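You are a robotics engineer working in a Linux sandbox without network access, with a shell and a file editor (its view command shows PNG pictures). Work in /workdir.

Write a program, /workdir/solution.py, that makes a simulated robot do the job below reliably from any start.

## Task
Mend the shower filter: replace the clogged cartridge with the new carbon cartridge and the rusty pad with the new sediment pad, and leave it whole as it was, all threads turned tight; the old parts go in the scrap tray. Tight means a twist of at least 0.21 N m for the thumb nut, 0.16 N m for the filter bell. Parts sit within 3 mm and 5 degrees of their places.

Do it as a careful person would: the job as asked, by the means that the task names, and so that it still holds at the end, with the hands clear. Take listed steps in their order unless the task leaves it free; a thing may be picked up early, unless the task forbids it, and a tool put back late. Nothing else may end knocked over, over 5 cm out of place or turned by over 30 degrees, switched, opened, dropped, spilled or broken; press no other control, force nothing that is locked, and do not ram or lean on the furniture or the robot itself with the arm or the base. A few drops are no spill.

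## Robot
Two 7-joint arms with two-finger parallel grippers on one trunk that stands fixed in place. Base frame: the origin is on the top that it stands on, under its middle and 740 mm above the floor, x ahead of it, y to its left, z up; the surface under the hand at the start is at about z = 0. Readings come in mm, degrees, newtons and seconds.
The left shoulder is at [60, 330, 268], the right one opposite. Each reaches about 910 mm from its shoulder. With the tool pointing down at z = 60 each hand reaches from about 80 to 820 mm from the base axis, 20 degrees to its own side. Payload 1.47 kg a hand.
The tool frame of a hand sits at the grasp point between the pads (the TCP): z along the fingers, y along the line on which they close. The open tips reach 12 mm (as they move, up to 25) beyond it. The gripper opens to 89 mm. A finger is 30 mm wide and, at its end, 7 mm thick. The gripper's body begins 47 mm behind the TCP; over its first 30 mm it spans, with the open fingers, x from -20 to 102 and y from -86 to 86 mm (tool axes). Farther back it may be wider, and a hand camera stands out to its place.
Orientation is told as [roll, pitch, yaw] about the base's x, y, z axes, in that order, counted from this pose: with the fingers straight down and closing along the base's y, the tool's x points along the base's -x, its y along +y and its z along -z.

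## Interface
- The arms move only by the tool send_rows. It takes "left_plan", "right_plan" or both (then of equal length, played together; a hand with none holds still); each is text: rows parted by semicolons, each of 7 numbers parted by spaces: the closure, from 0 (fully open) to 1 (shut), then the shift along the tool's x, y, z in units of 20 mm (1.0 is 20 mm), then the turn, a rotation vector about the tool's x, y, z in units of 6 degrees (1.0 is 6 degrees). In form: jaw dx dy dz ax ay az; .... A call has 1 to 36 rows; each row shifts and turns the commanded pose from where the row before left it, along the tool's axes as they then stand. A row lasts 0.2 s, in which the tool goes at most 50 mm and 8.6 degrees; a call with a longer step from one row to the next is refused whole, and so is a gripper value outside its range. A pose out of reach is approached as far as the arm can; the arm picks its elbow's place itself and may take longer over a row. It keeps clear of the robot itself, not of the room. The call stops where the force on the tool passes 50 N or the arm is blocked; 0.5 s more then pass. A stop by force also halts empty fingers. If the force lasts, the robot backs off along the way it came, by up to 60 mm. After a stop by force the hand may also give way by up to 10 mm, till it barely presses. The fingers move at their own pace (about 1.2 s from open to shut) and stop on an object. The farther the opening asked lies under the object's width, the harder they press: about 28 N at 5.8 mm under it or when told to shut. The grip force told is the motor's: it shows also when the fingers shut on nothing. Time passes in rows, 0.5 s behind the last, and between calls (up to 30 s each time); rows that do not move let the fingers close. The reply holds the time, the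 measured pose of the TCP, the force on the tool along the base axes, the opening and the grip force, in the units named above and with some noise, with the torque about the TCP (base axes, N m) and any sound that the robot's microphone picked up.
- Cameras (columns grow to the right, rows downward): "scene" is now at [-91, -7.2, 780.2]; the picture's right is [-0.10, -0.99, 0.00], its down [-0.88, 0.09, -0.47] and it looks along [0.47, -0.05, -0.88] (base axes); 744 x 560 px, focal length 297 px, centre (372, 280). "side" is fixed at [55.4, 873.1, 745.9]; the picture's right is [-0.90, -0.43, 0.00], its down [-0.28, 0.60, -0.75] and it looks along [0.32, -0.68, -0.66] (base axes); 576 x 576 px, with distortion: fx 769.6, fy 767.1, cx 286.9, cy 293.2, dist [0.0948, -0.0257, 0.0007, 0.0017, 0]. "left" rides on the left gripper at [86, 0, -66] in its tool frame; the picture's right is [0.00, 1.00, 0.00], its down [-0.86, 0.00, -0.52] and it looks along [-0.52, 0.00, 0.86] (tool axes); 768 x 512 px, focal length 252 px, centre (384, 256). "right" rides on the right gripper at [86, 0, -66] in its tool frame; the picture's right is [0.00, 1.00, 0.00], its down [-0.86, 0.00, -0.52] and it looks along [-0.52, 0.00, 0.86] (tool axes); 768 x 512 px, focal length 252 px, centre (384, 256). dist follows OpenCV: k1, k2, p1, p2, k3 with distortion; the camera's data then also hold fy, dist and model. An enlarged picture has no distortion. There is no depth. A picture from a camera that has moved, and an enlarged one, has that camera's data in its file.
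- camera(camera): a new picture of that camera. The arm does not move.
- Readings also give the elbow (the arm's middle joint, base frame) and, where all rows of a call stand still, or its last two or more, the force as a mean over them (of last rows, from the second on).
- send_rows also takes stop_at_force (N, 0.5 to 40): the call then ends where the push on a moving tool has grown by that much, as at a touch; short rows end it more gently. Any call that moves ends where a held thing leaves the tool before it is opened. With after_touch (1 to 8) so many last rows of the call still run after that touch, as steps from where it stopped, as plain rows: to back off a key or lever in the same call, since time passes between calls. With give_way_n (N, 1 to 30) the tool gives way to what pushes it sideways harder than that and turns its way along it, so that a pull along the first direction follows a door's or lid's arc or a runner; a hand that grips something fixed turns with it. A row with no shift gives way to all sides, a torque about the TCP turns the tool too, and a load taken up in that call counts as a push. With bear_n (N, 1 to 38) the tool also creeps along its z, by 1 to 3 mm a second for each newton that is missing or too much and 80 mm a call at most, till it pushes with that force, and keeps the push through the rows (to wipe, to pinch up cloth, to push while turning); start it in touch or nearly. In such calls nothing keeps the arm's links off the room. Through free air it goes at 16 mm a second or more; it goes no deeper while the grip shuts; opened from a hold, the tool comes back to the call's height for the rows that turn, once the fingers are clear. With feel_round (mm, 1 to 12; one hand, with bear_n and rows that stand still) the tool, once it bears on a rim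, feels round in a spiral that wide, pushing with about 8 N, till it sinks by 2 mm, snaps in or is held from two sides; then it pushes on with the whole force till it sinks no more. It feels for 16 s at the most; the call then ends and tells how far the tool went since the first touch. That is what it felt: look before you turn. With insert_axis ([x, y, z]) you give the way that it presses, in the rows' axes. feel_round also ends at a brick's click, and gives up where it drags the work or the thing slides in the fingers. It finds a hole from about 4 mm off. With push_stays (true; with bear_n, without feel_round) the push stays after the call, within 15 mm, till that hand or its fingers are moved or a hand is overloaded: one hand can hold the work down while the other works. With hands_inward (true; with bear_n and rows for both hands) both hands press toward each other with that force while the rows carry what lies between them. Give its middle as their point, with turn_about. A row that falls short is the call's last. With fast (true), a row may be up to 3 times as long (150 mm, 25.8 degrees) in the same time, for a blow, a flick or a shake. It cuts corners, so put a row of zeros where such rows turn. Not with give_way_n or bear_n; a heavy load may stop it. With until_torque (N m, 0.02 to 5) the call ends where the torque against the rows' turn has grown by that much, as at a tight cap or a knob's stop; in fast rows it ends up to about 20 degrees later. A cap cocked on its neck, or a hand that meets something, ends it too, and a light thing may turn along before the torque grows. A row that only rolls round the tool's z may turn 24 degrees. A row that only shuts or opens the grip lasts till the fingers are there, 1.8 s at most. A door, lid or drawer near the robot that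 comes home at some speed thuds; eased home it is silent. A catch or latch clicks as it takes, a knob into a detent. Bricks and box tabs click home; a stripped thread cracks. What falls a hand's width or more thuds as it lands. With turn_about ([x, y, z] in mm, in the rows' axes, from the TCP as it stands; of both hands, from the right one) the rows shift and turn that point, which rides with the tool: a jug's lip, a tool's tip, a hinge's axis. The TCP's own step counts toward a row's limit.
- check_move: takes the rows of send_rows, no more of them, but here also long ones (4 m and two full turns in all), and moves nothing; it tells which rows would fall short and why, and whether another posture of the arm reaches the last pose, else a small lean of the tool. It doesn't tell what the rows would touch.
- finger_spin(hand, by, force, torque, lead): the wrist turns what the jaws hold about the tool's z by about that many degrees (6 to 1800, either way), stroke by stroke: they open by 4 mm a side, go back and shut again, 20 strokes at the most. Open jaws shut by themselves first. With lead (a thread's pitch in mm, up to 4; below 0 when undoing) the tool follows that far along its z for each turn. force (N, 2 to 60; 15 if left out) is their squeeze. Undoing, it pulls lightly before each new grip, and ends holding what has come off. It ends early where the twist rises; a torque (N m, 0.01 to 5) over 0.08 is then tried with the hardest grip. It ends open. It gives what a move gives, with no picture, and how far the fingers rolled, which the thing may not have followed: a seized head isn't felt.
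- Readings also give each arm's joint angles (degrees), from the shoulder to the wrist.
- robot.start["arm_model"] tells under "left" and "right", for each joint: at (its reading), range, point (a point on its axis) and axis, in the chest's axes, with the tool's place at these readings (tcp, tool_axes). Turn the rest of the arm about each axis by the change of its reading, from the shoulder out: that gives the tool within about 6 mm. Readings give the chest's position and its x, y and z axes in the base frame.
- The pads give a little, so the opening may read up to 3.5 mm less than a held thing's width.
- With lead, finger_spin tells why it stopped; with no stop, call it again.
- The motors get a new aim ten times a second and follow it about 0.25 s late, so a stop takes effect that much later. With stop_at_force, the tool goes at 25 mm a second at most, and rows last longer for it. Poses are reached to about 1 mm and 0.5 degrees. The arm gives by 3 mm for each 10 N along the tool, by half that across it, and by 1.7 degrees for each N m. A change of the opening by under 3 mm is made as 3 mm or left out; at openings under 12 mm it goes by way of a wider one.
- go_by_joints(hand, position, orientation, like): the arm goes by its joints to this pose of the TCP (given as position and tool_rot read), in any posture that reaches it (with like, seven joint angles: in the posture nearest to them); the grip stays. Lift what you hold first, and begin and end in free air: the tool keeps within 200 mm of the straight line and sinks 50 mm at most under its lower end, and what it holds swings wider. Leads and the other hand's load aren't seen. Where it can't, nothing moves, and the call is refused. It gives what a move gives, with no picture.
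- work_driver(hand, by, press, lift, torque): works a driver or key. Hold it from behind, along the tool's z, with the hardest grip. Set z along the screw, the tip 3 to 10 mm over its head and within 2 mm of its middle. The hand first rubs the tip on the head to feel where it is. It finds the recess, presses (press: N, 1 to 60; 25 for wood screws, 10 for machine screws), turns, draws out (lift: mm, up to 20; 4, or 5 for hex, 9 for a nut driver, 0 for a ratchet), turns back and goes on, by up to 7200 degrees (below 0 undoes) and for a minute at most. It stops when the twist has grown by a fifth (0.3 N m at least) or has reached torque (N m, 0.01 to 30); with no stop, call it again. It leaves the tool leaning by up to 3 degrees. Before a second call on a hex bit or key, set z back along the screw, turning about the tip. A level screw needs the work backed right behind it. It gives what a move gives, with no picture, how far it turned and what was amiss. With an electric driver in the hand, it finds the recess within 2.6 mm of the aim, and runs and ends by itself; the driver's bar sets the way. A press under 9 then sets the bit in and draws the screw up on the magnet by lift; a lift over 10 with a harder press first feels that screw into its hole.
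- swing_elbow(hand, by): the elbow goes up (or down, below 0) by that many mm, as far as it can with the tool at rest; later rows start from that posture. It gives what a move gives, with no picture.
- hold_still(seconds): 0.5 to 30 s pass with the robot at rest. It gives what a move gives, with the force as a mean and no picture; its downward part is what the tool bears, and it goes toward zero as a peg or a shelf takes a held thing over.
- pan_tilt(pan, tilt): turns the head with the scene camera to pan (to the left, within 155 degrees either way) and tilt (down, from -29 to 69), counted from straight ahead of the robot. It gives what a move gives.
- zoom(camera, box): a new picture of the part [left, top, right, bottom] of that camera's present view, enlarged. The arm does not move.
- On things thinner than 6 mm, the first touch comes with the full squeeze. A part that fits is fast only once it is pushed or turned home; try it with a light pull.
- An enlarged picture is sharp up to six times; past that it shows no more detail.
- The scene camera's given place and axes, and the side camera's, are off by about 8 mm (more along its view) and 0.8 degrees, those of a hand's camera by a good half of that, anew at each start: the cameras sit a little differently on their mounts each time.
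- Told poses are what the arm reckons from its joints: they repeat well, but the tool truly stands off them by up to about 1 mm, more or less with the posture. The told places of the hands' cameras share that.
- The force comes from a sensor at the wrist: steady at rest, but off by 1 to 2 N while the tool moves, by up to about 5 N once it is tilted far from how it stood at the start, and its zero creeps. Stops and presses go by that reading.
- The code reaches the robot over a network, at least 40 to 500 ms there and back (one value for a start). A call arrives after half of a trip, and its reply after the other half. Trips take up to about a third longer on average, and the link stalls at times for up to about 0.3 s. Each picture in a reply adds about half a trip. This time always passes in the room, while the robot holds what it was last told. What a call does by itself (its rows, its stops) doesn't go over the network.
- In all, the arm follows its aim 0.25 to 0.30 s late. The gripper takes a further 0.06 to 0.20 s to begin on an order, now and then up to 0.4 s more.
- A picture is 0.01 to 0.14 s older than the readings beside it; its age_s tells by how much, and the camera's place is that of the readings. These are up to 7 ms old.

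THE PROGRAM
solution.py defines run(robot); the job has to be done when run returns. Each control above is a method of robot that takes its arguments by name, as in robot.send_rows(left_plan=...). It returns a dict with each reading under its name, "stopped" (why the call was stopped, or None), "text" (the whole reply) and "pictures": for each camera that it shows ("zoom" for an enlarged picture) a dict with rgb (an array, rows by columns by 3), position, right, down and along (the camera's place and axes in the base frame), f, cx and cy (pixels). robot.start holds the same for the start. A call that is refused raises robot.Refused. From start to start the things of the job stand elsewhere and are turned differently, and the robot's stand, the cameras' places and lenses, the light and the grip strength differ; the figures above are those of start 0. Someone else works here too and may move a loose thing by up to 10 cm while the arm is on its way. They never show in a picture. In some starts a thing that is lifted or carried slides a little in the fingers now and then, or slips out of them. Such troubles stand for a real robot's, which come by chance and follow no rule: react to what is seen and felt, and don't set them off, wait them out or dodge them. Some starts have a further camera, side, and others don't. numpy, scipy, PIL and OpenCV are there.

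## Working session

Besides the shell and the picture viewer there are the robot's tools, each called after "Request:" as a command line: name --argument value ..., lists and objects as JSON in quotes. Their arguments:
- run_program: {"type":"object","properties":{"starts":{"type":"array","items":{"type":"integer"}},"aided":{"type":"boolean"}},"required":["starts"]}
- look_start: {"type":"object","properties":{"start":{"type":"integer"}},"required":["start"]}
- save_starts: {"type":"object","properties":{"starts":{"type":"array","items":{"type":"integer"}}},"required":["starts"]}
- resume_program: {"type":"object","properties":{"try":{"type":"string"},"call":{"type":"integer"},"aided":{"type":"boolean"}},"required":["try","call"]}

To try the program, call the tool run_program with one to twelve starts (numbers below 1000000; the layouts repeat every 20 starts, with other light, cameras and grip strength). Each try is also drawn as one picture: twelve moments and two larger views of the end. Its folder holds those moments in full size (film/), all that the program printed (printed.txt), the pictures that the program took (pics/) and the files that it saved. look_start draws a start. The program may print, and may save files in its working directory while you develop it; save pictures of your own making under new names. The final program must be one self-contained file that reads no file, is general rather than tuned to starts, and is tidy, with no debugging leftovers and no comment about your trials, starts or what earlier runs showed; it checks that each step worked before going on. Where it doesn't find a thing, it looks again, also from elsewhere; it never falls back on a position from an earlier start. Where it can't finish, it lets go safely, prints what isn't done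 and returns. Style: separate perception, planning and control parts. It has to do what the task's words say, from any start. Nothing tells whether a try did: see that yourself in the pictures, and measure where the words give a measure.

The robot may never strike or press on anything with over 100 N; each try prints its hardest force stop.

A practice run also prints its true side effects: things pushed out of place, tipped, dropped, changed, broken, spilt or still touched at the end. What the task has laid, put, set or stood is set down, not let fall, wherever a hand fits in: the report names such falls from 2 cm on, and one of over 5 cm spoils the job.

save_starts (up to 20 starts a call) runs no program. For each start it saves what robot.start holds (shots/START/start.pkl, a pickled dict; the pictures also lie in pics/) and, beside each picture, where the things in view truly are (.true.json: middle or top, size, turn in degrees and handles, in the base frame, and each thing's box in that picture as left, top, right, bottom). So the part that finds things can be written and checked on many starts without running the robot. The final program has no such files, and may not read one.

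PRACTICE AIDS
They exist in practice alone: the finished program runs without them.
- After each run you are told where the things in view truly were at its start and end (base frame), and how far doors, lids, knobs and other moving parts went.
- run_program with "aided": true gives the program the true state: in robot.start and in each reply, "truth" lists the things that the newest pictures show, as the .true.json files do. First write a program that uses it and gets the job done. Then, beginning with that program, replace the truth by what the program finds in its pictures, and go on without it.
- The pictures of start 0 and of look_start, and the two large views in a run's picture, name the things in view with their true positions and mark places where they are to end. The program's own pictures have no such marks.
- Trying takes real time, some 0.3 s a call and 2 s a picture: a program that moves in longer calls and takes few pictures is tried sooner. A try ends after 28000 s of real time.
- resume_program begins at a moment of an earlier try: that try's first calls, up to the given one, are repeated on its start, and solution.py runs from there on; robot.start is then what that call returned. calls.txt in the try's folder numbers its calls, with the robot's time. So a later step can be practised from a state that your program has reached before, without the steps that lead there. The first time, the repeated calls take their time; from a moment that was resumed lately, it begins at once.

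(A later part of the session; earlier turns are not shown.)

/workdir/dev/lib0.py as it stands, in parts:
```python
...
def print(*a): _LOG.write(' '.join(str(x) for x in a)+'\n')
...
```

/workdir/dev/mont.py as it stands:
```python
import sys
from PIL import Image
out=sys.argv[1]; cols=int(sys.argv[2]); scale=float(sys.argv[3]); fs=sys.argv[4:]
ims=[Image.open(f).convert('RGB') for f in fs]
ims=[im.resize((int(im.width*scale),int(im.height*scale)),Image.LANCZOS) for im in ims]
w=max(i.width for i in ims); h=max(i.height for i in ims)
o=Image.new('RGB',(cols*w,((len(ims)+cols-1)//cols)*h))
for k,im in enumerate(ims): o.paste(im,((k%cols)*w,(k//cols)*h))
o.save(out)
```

View /workdir/v/a.png

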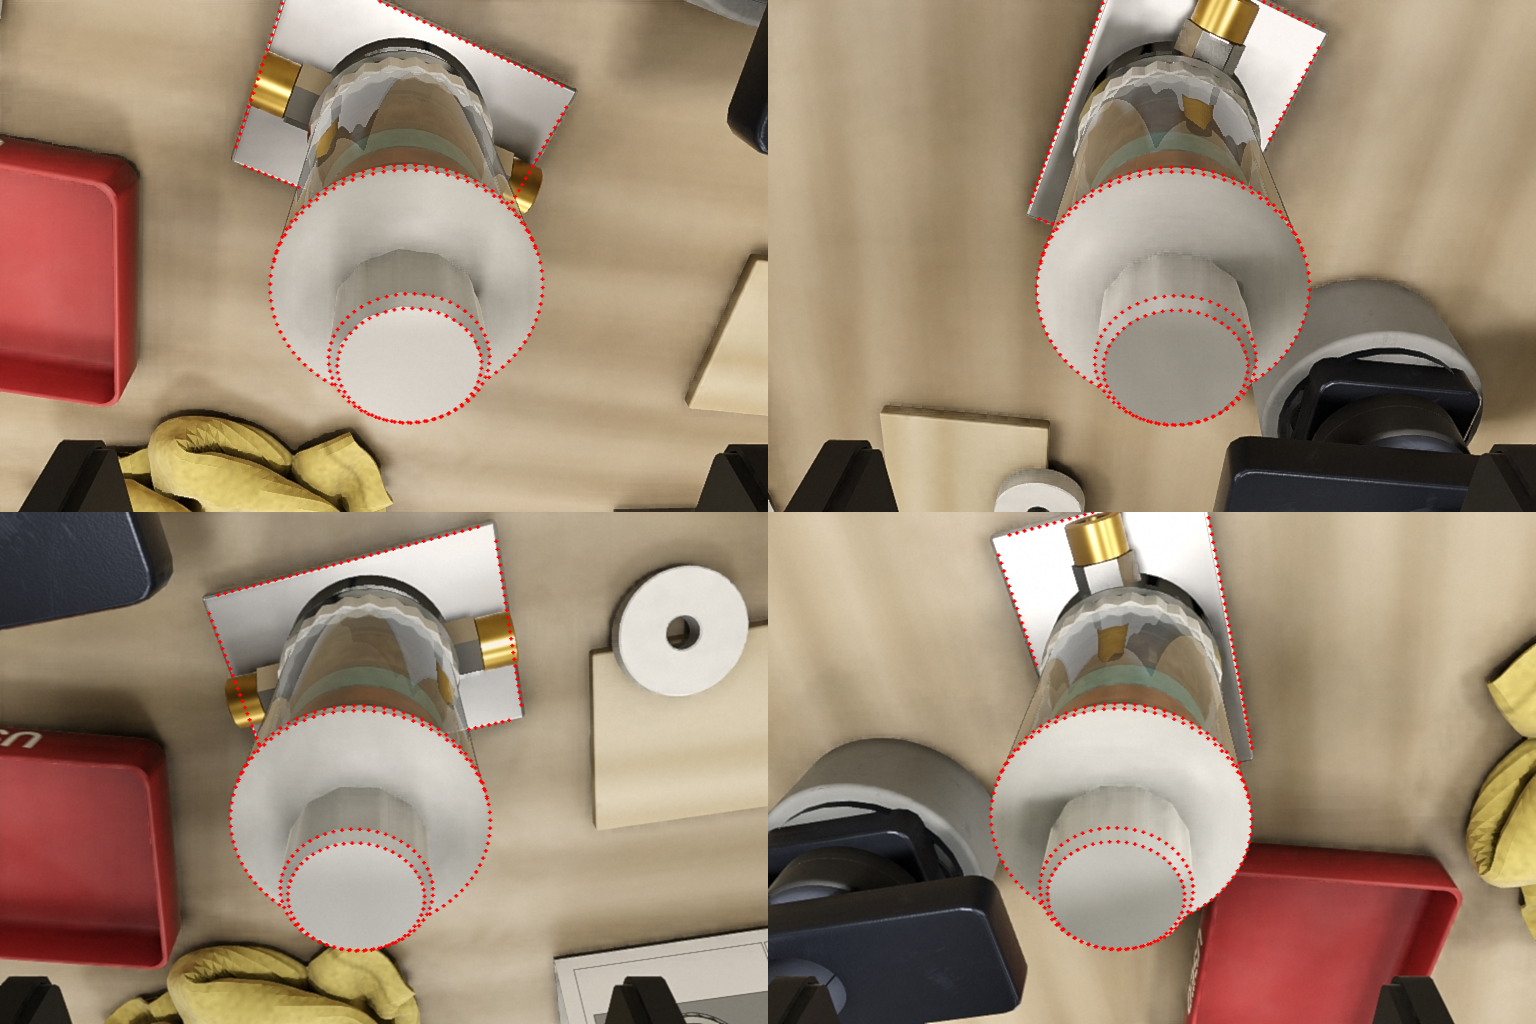

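```bash
cd /workdir
ls runs/008_start0/film runs/009_start0/film | head -40; python3 - <<'E'
from PIL import Image
import glob
fs=sorted(glob.glob('/workdir/runs/008_start0/film/*'))
print([Image.open(f).size for f in fs])
E
python3 dev/mont.py v/a.png 3 0.8 $(ls runs/008_start0/film/*.* | sed -n '2p;4p;6p;8p') runs/010_start9/pics/007_zoom.png runs/010_start9/pics/008_zoom.png
```

```text
runs/008_start0/film:
00_256s.png
01_270s.png
02_287s.png
03_304s.png
04_322s.png
05_339s.png
06_349s.png
07_362s.png
08_372s.png
09_382s.png
10_390s.png
11_390s.png

runs/009_start0/film:
00_271s.png
01_304s.png
02_360s.png
03_389s.png
04_420s.png
05_462s.png
06_466s.png
07_486s.png
08_504s.png
09_536s.png
10_545s.png
11_548s.png
[(640, 400), (640, 400), (640, 400), (640, 400), (640, 400), (640, 400), (640, 400), (640, 400), (640, 400), (640, 400), (640, 400), (640, 400)]
```

View /workdir/v/a.png

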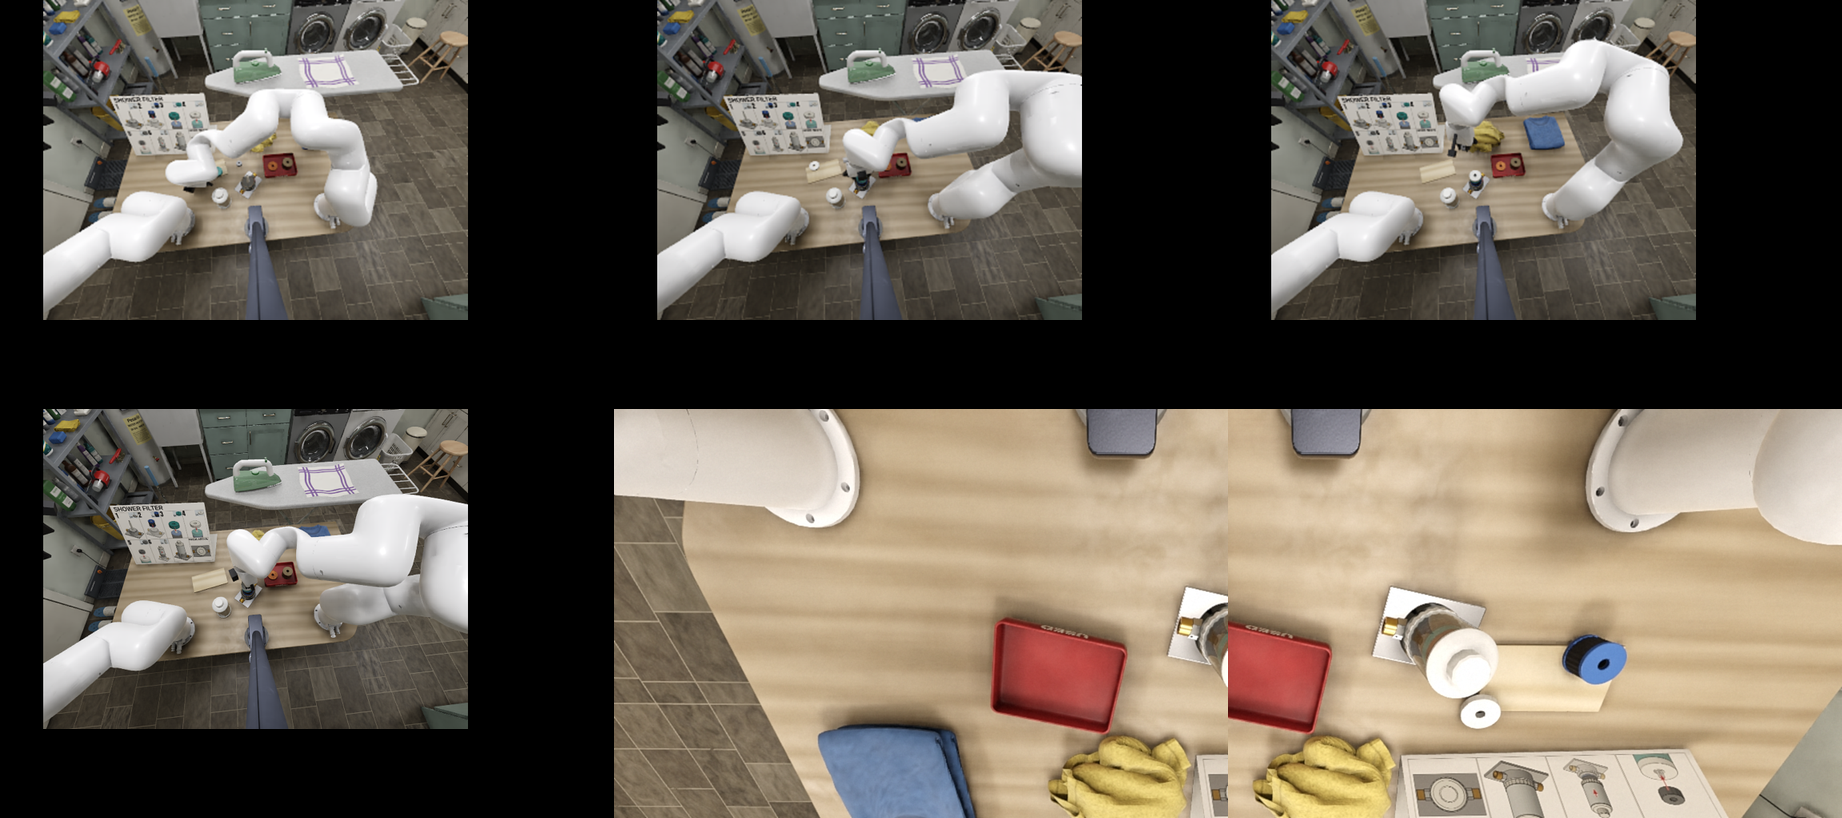

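```bash
cd /workdir && cat dev/e6.py | head -70; ls runs/009_start0; cut -c1-170 runs/009_start0/log.txt | sed -n '1,200p' | grep -v "^grip\|^go\|^settle" | cut -c1-175 | head -120
```

```text
def run(robot):
    b=Bot(robot); h='right'; b.jaw[h]=1
    x,y=202.4,20.6; ra=radial(h,[x,y])
    def rewind(z,jaw):
        b.grip(h,jaw); p=b.pose(h)[0]; go(b,h,[x,y,z])
        d=az_now(b,h)-(ra+140); n=math.ceil(abs(d)/23)
        b.send(h,[[jaw,0,0,0,0,0,d/n/6]]*n,'back'); b.grip(h,1)
    def T(*n): b.cam('scene'); b.show(*n)
    z=148.0
    for k in range(7):
        rewind(z,0.52)
        r=b.send(h,[[1,0,0,1.25*8/360/20,0,0,8/6]]*34,'screw',until_torque=0.1); T('thumb nut','filter head'); z-=0.94
        if r['stopped']: break
    for i in range(12):
        r=b.send(h,[[1,0,0,0,0,0,1.5/6]]*2+[[1,0,0,0,0,0,0]],'step',bear_n=18); 
        if i%3==2: T('thumb nut','filter head')
        if abs(r[h+'_ft_torque'][2])>0.42: break
    T('thumb nut','filter head'); print(r['text'][-700:])
    b.grip(h,0.45); go(b,h,[x,y,200]); T('thumb nut','filter head')
    go(b,h,[130,138,200],ra+90,jaw=0.4); b.cam(h); b.zoom(h,[304,170,464,330]); go(b,h,[130,138,140],step=20); b.grip(h,1); go(b,h,[130,138,290])
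    go(b,h,[x,y,290],ra+140); settle(b,h,np.array([x,y,290])); b.cam(h); b.zoom(h,[284,170,484,400]); b.show('filter bell')
    go(b,h,[x,y,195],step=5,stop_at_force=4); T('filter bell','filter head')
    go(b,h,[x,y,175],step=2,stop_at_force=4); T('filter bell','filter head')
    r=b.send(h,[[1,0,0,0,0,0,23/6]]*12,'screw',bear_n=4,until_torque=0.1); T('filter bell','filter head')
    z=b.pose(h)[0][2]
    for k in range(6):
        rewind(z,0.48)
        r=b.send(h,[[1,0,0,2.5*8/360/20,0,0,8/6]]*34,'screw',until_torque=0.1); T('filter bell','filter head'); z-=1.89
        if r['stopped']: break
    for i in range(12):
        r=b.send(h,[[1,0,0,0,0,0,1.5/6]]*2+[[1,0,0,0,0,0,0]],'step',bear_n=18); 
        if i%3==2: T('filter bell','filter head')
        if abs(r[h+'_ft_torque'][2])>0.36: break
    T('filter bell','filter head')
    b.grip(h,0.4); go(b,h,[x,y,250]); T('filter bell','filter head')
calls.txt
film
film.png
log.txt
pics
printed.txt
solution.py
back t=392.8 p=[202.3,20.9,148.0] r=[-0.1,0.0,28.2] F=[0.6,1.1,0.5] T=[-0.14,0.07,0.0] j7=-143.5 w=42.3 g=0.0 stop= 
screw t=403.3 p=[201.9,20.4,147.0] r=[-0.1,0.0,115.9] F=[-0.1,-2.1,0.1] T=[-0.11,-0.01,0.02] j7=119.3 w=29.9 g=27.9 stop= 
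   T thumb nut [202.0, 20.0, 126.0] 27.0 0 [119.0, 133.0]
   T filter head [202.0, 19.0, 64.0] -42.0 0 [0.0, 128.0]
back t=408.5 p=[201.7,20.7,146.7] r=[-0.2,0.1,28.1] F=[0.1,1.1,0.0] T=[-0.17,0.0,0.0] j7=-143.2 w=42.8 g=0.0 stop= 
screw t=420.0 p=[201.9,20.2,145.9] r=[0.0,-0.1,116.2] F=[0.0,1.2,0.0] T=[0.04,-0.25,0.01] j7=119.1 w=29.9 g=28.4 stop= 
   T thumb nut [202.0, 19.0, 125.0] 115.0 0 [118.0, 132.0]
   T filter head [202.0, 19.0, 64.0] -42.0 0 [0.0, 128.0]
back t=425.8 p=[202.1,21.0,145.6] r=[0.1,-0.2,27.7] F=[-0.1,0.7,0.5] T=[-0.11,-0.02,0.0] j7=-142.9 w=42.8 g=0.1 stop= 
screw t=435.6 p=[201.8,20.8,144.7] r=[0.0,-0.1,115.5] F=[-2.5,0.9,0.0] T=[-0.06,0.01,0.03] j7=120.2 w=29.9 g=28.1 stop= 
   T thumb nut [202.0, 20.0, 124.0] -157.0 0 [117.0, 131.0]
   T filter head [202.0, 20.0, 64.0] -42.0 0 [0.0, 128.0]
back t=440.8 p=[201.8,20.3,144.7] r=[0.0,0.0,28.2] F=[-0.1,0.6,-0.2] T=[-0.1,-0.02,0.0] j7=-143.3 w=42.8 g=0.2 stop= 
screw t=453.0 p=[202.1,20.6,143.7] r=[0.1,0.0,116.2] F=[0.8,0.0,-4.2] T=[-0.07,0.03,-0.01] j7=119.7 w=29.6 g=28.1 stop= 
   T thumb nut [202.0, 20.0, 123.0] -69.0 0 [116.0, 130.0]
   T filter head [202.0, 20.0, 64.0] -42.0 0 [0.0, 128.0]
back t=459.8 p=[202.4,21.0,146.4] r=[-0.1,-0.2,28.3] F=[-0.3,0.2,-0.4] T=[-0.04,-0.05,0.01] j7=-143.1 w=42.8 g=0.0 stop= 
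screw t=462.4 p=[202.7,20.7,146.9] r=[0.0,-0.4,17.9] F=[0.8,0.9,0.3] T=[-0.07,-0.01,-0.06] j7=-132.9 w=29.6 g=28.0 stop=stopped in row 3 (right hand): the torque grew by 
   T thumb nut [202.0, 20.0, 123.0] -79.0 0 [116.0, 130.0]
   T filter head [202.0, 20.0, 64.0] -42.0 0 [0.0, 128.0]
step t=463.8 p=[203.3,20.9,146.0] r=[-0.2,-0.4,14.9] F=[-2.7,-7.5,17.9] T=[-0.29,0.07,-0.15] j7=-129.8 w=28.4 g=28.6 stop= 
step t=465.0 p=[203.7,21.0,145.6] r=[-0.1,-0.4,12.3] F=[-1.2,-8.8,18.3] T=[-0.34,0.17,0.16] j7=-127.4 w=27.5 g=28.1 stop= 
step t=466.2 p=[204.0,21.1,145.3] r=[-0.1,-0.4,10.0] F=[-0.9,-9.3,18.3] T=[-0.18,0.13,0.44] j7=-125.1 w=28.1 g=27.7 stop= 
   T thumb nut [202.0, 20.0, 123.0] -101.0 0 [116.0, 130.0]
   T filter head [202.0, 20.0, 64.0] -42.0 0 [0.0, 128.0]
   T thumb nut [202.0, 20.0, 123.0] -101.0 0 [116.0, 130.0]
   T filter head [202.0, 20.0, 64.0] -42.0 0 [0.0, 128.0]
rce: [0.3, -0.1, -0.1]
left_ft_torque: [0.01, 0.04, -0.01]
left_grip_width: 88.7
left_grip_force: 0.1
left_joint angles: [14.7, -45.4, -35.0, 112.1, -25.1, 105.9, -88.6]
left_elbow: [-105.0, 403.9, 504.0]
right_position: [204.0, 21.1, 145.3]
right_tool_rot: [-0.1, -0.4, 10.0]
right_contact_force: [-0.9, -9.3, 18.3]
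right_ft_torque: [-0.18, 0.13, 0.44]
right_grip_width: 28.1
right_grip_force: 27.7
right_joint angles: [51.0, -11.0, 16.7, 143.0, 3.8, 47.5, -125.1]
right_elbow: [44.1, -326.0, 565.0]
right joints allow a turn about the tool's z of: [340.0, -50.0]
chest position: [-0.0, -0.0, 268.0]
chest axes: [[1.0, 0.0, 0.0001], [0.0, 1.0, 0.0], [-0.0001, 0.0, 1.0]]
head pan, tilt: [-6.0, 61.9]
   T thumb nut [202.0, 20.0, 123.0] -101.0 0 [116.0, 130.0]
   T filter head [202.0, 20.0, 64.0] -42.0 0 [0.0, 128.0]
   T filter bell [202.0, 20.0, 214.0] -14.0 0 [149.0, 280.0]
   T filter bell [201.0, 19.0, 120.0] -14.0 0 [54.0, 186.0]
   T filter head [202.0, 20.0, 64.0] -42.0 0 [0.0, 128.0]
   T filter bell [202.0, 19.0, 109.0] -13.0 0 [43.0, 175.0]
   T filter head [202.0, 20.0, 64.0] -42.0 0 [0.0, 128.0]
screw t=489.5 p=[201.8,21.6,182.2] r=[-0.3,-0.3,111.7] F=[-2.7,2.5,0.6] T=[0.19,-0.03,0.03] j7=118.0 w=34.0 g=27.6 stop= 
   T filter bell [202.0, 20.0, 107.0] 71.0 0 [41.0, 173.0]
   T filter head [202.0, 20.0, 64.0] -42.0 0 [0.0, 128.0]
back t=495.0 p=[202.3,20.2,182.1] r=[-0.1,0.0,28.3] F=[0.3,0.2,-0.2] T=[-0.05,0.03,0.0] j7=-143.8 w=46.1 g=0.1 stop= 
screw t=503.6 p=[202.5,20.6,180.4] r=[-0.2,-0.1,116.0] F=[-2.4,-0.6,6.2] T=[0.12,-0.04,0.04] j7=114.6 w=34.0 g=28.1 stop= 
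   T filter bell [202.0, 20.0, 105.0] 158.0 0 [40.0, 171.0]
   T filter head [202.0, 20.0, 64.0] -42.0 0 [0.0, 128.0]
back t=509.5 p=[202.4,20.0,179.1] r=[-0.1,0.4,27.8] F=[0.3,-0.1,0.1] T=[0.0,0.03,0.01] j7=-143.6 w=46.1 g=0.0 stop= 
screw t=518.1 p=[202.5,20.6,177.5] r=[-0.2,0.0,115.5] F=[-1.6,-0.2,6.1] T=[0.05,-0.3,0.03] j7=116.1 w=33.7 g=27.6 stop= 
   T filter bell [202.0, 20.0, 103.0] -114.0 0 [38.0, 169.0]
   T filter head [202.0, 20.0, 64.0] -42.0 0 [0.0, 128.0]
back t=524.2 p=[202.8,20.3,176.2] r=[-0.3,0.8,27.9] F=[0.3,0.4,-0.3] T=[-0.09,0.05,0.01] j7=-143.7 w=46.1 g=0.0 stop= 
screw t=535.8 p=[202.4,20.9,174.9] r=[-0.2,-0.1,147.2] F=[-1.0,-0.8,0.6] T=[-0.03,-0.05,-0.13] j7=87.5 w=33.7 g=27.6 stop=stopped in row 31 (right hand): the torque grew 
   T filter bell [202.0, 20.0, 102.0] 5.0 0 [36.0, 167.0]
   T filter head [202.0, 20.0, 64.0] -42.0 0 [0.0, 128.0]
step t=537.2 p=[203.5,22.6,175.2] r=[0.5,-0.2,144.9] F=[-4.1,-8.4,20.8] T=[-0.43,0.3,0.14] j7=90.1 w=33.7 g=28.2 stop= 
step t=538.4 p=[203.2,22.3,175.0] r=[0.3,-0.2,142.2] F=[-3.6,-7.5,17.9] T=[-0.29,0.17,0.18] j7=92.5 w=33.7 g=27.7 stop= 
step t=539.6 p=[203.2,22.3,175.0] r=[0.3,-0.1,139.3] F=[-3.0,-7.6,17.3] T=[-0.18,0.14,0.22] j7=95.2 w=33.7 g=27.6 stop= 
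   T filter bell [203.0, 21.0, 102.0] -3.0 0 [36.0, 168.0]
   T filter head [203.0, 21.0, 64.0] -42.0 0 [0.0, 129.0]
step t=541.0 p=[203.2,22.4,175.0] r=[0.3,-0.1,136.1] F=[-2.8,-7.3,17.8] T=[-0.25,0.13,0.25] j7=98.2 w=33.7 g=28.2 stop= 
step t=542.2 p=[203.1,22.5,174.9] r=[0.3,-0.1,133.3] F=[-2.9,-7.2,17.9] T=[-0.28,0.12,0.29] j7=100.8 w=33.7 g=28.1 stop= 
step t=543.4 p=[203.2,22.7,174.9] r=[0.3,-0.1,130.0] F=[-2.7,-7.5,17.6] T=[-0.24,0.13,0.28] j7=103.9 w=33.7 g=27.5 stop= 
   T filter bell [203.0, 21.0, 102.0] -12.0 0 [36.0, 168.0]
   T filter head [203.0, 21.0, 64.0] -42.0 0 [0.0, 129.0]
step t=544.8 p=[203.2,22.8,174.9] r=[0.3,0.0,127.4] F=[-2.8,-7.7,18.0] T=[-0.23,0.1,0.47] j7=106.4 w=33.7 g=28.1 stop= 
   T filter bell [203.0, 21.0, 102.0] -15.0 0 [36.0, 168.0]
   T filter head [203.0, 21.0, 64.0] -42.0 0 [0.0, 129.0]
   T filter bell [202.0, 21.0, 102.0] -15.0 0 [36.0, 167.0]
   T filter head [202.0, 21.0, 64.0] -42.0 0 [0.0, 128.0]
```

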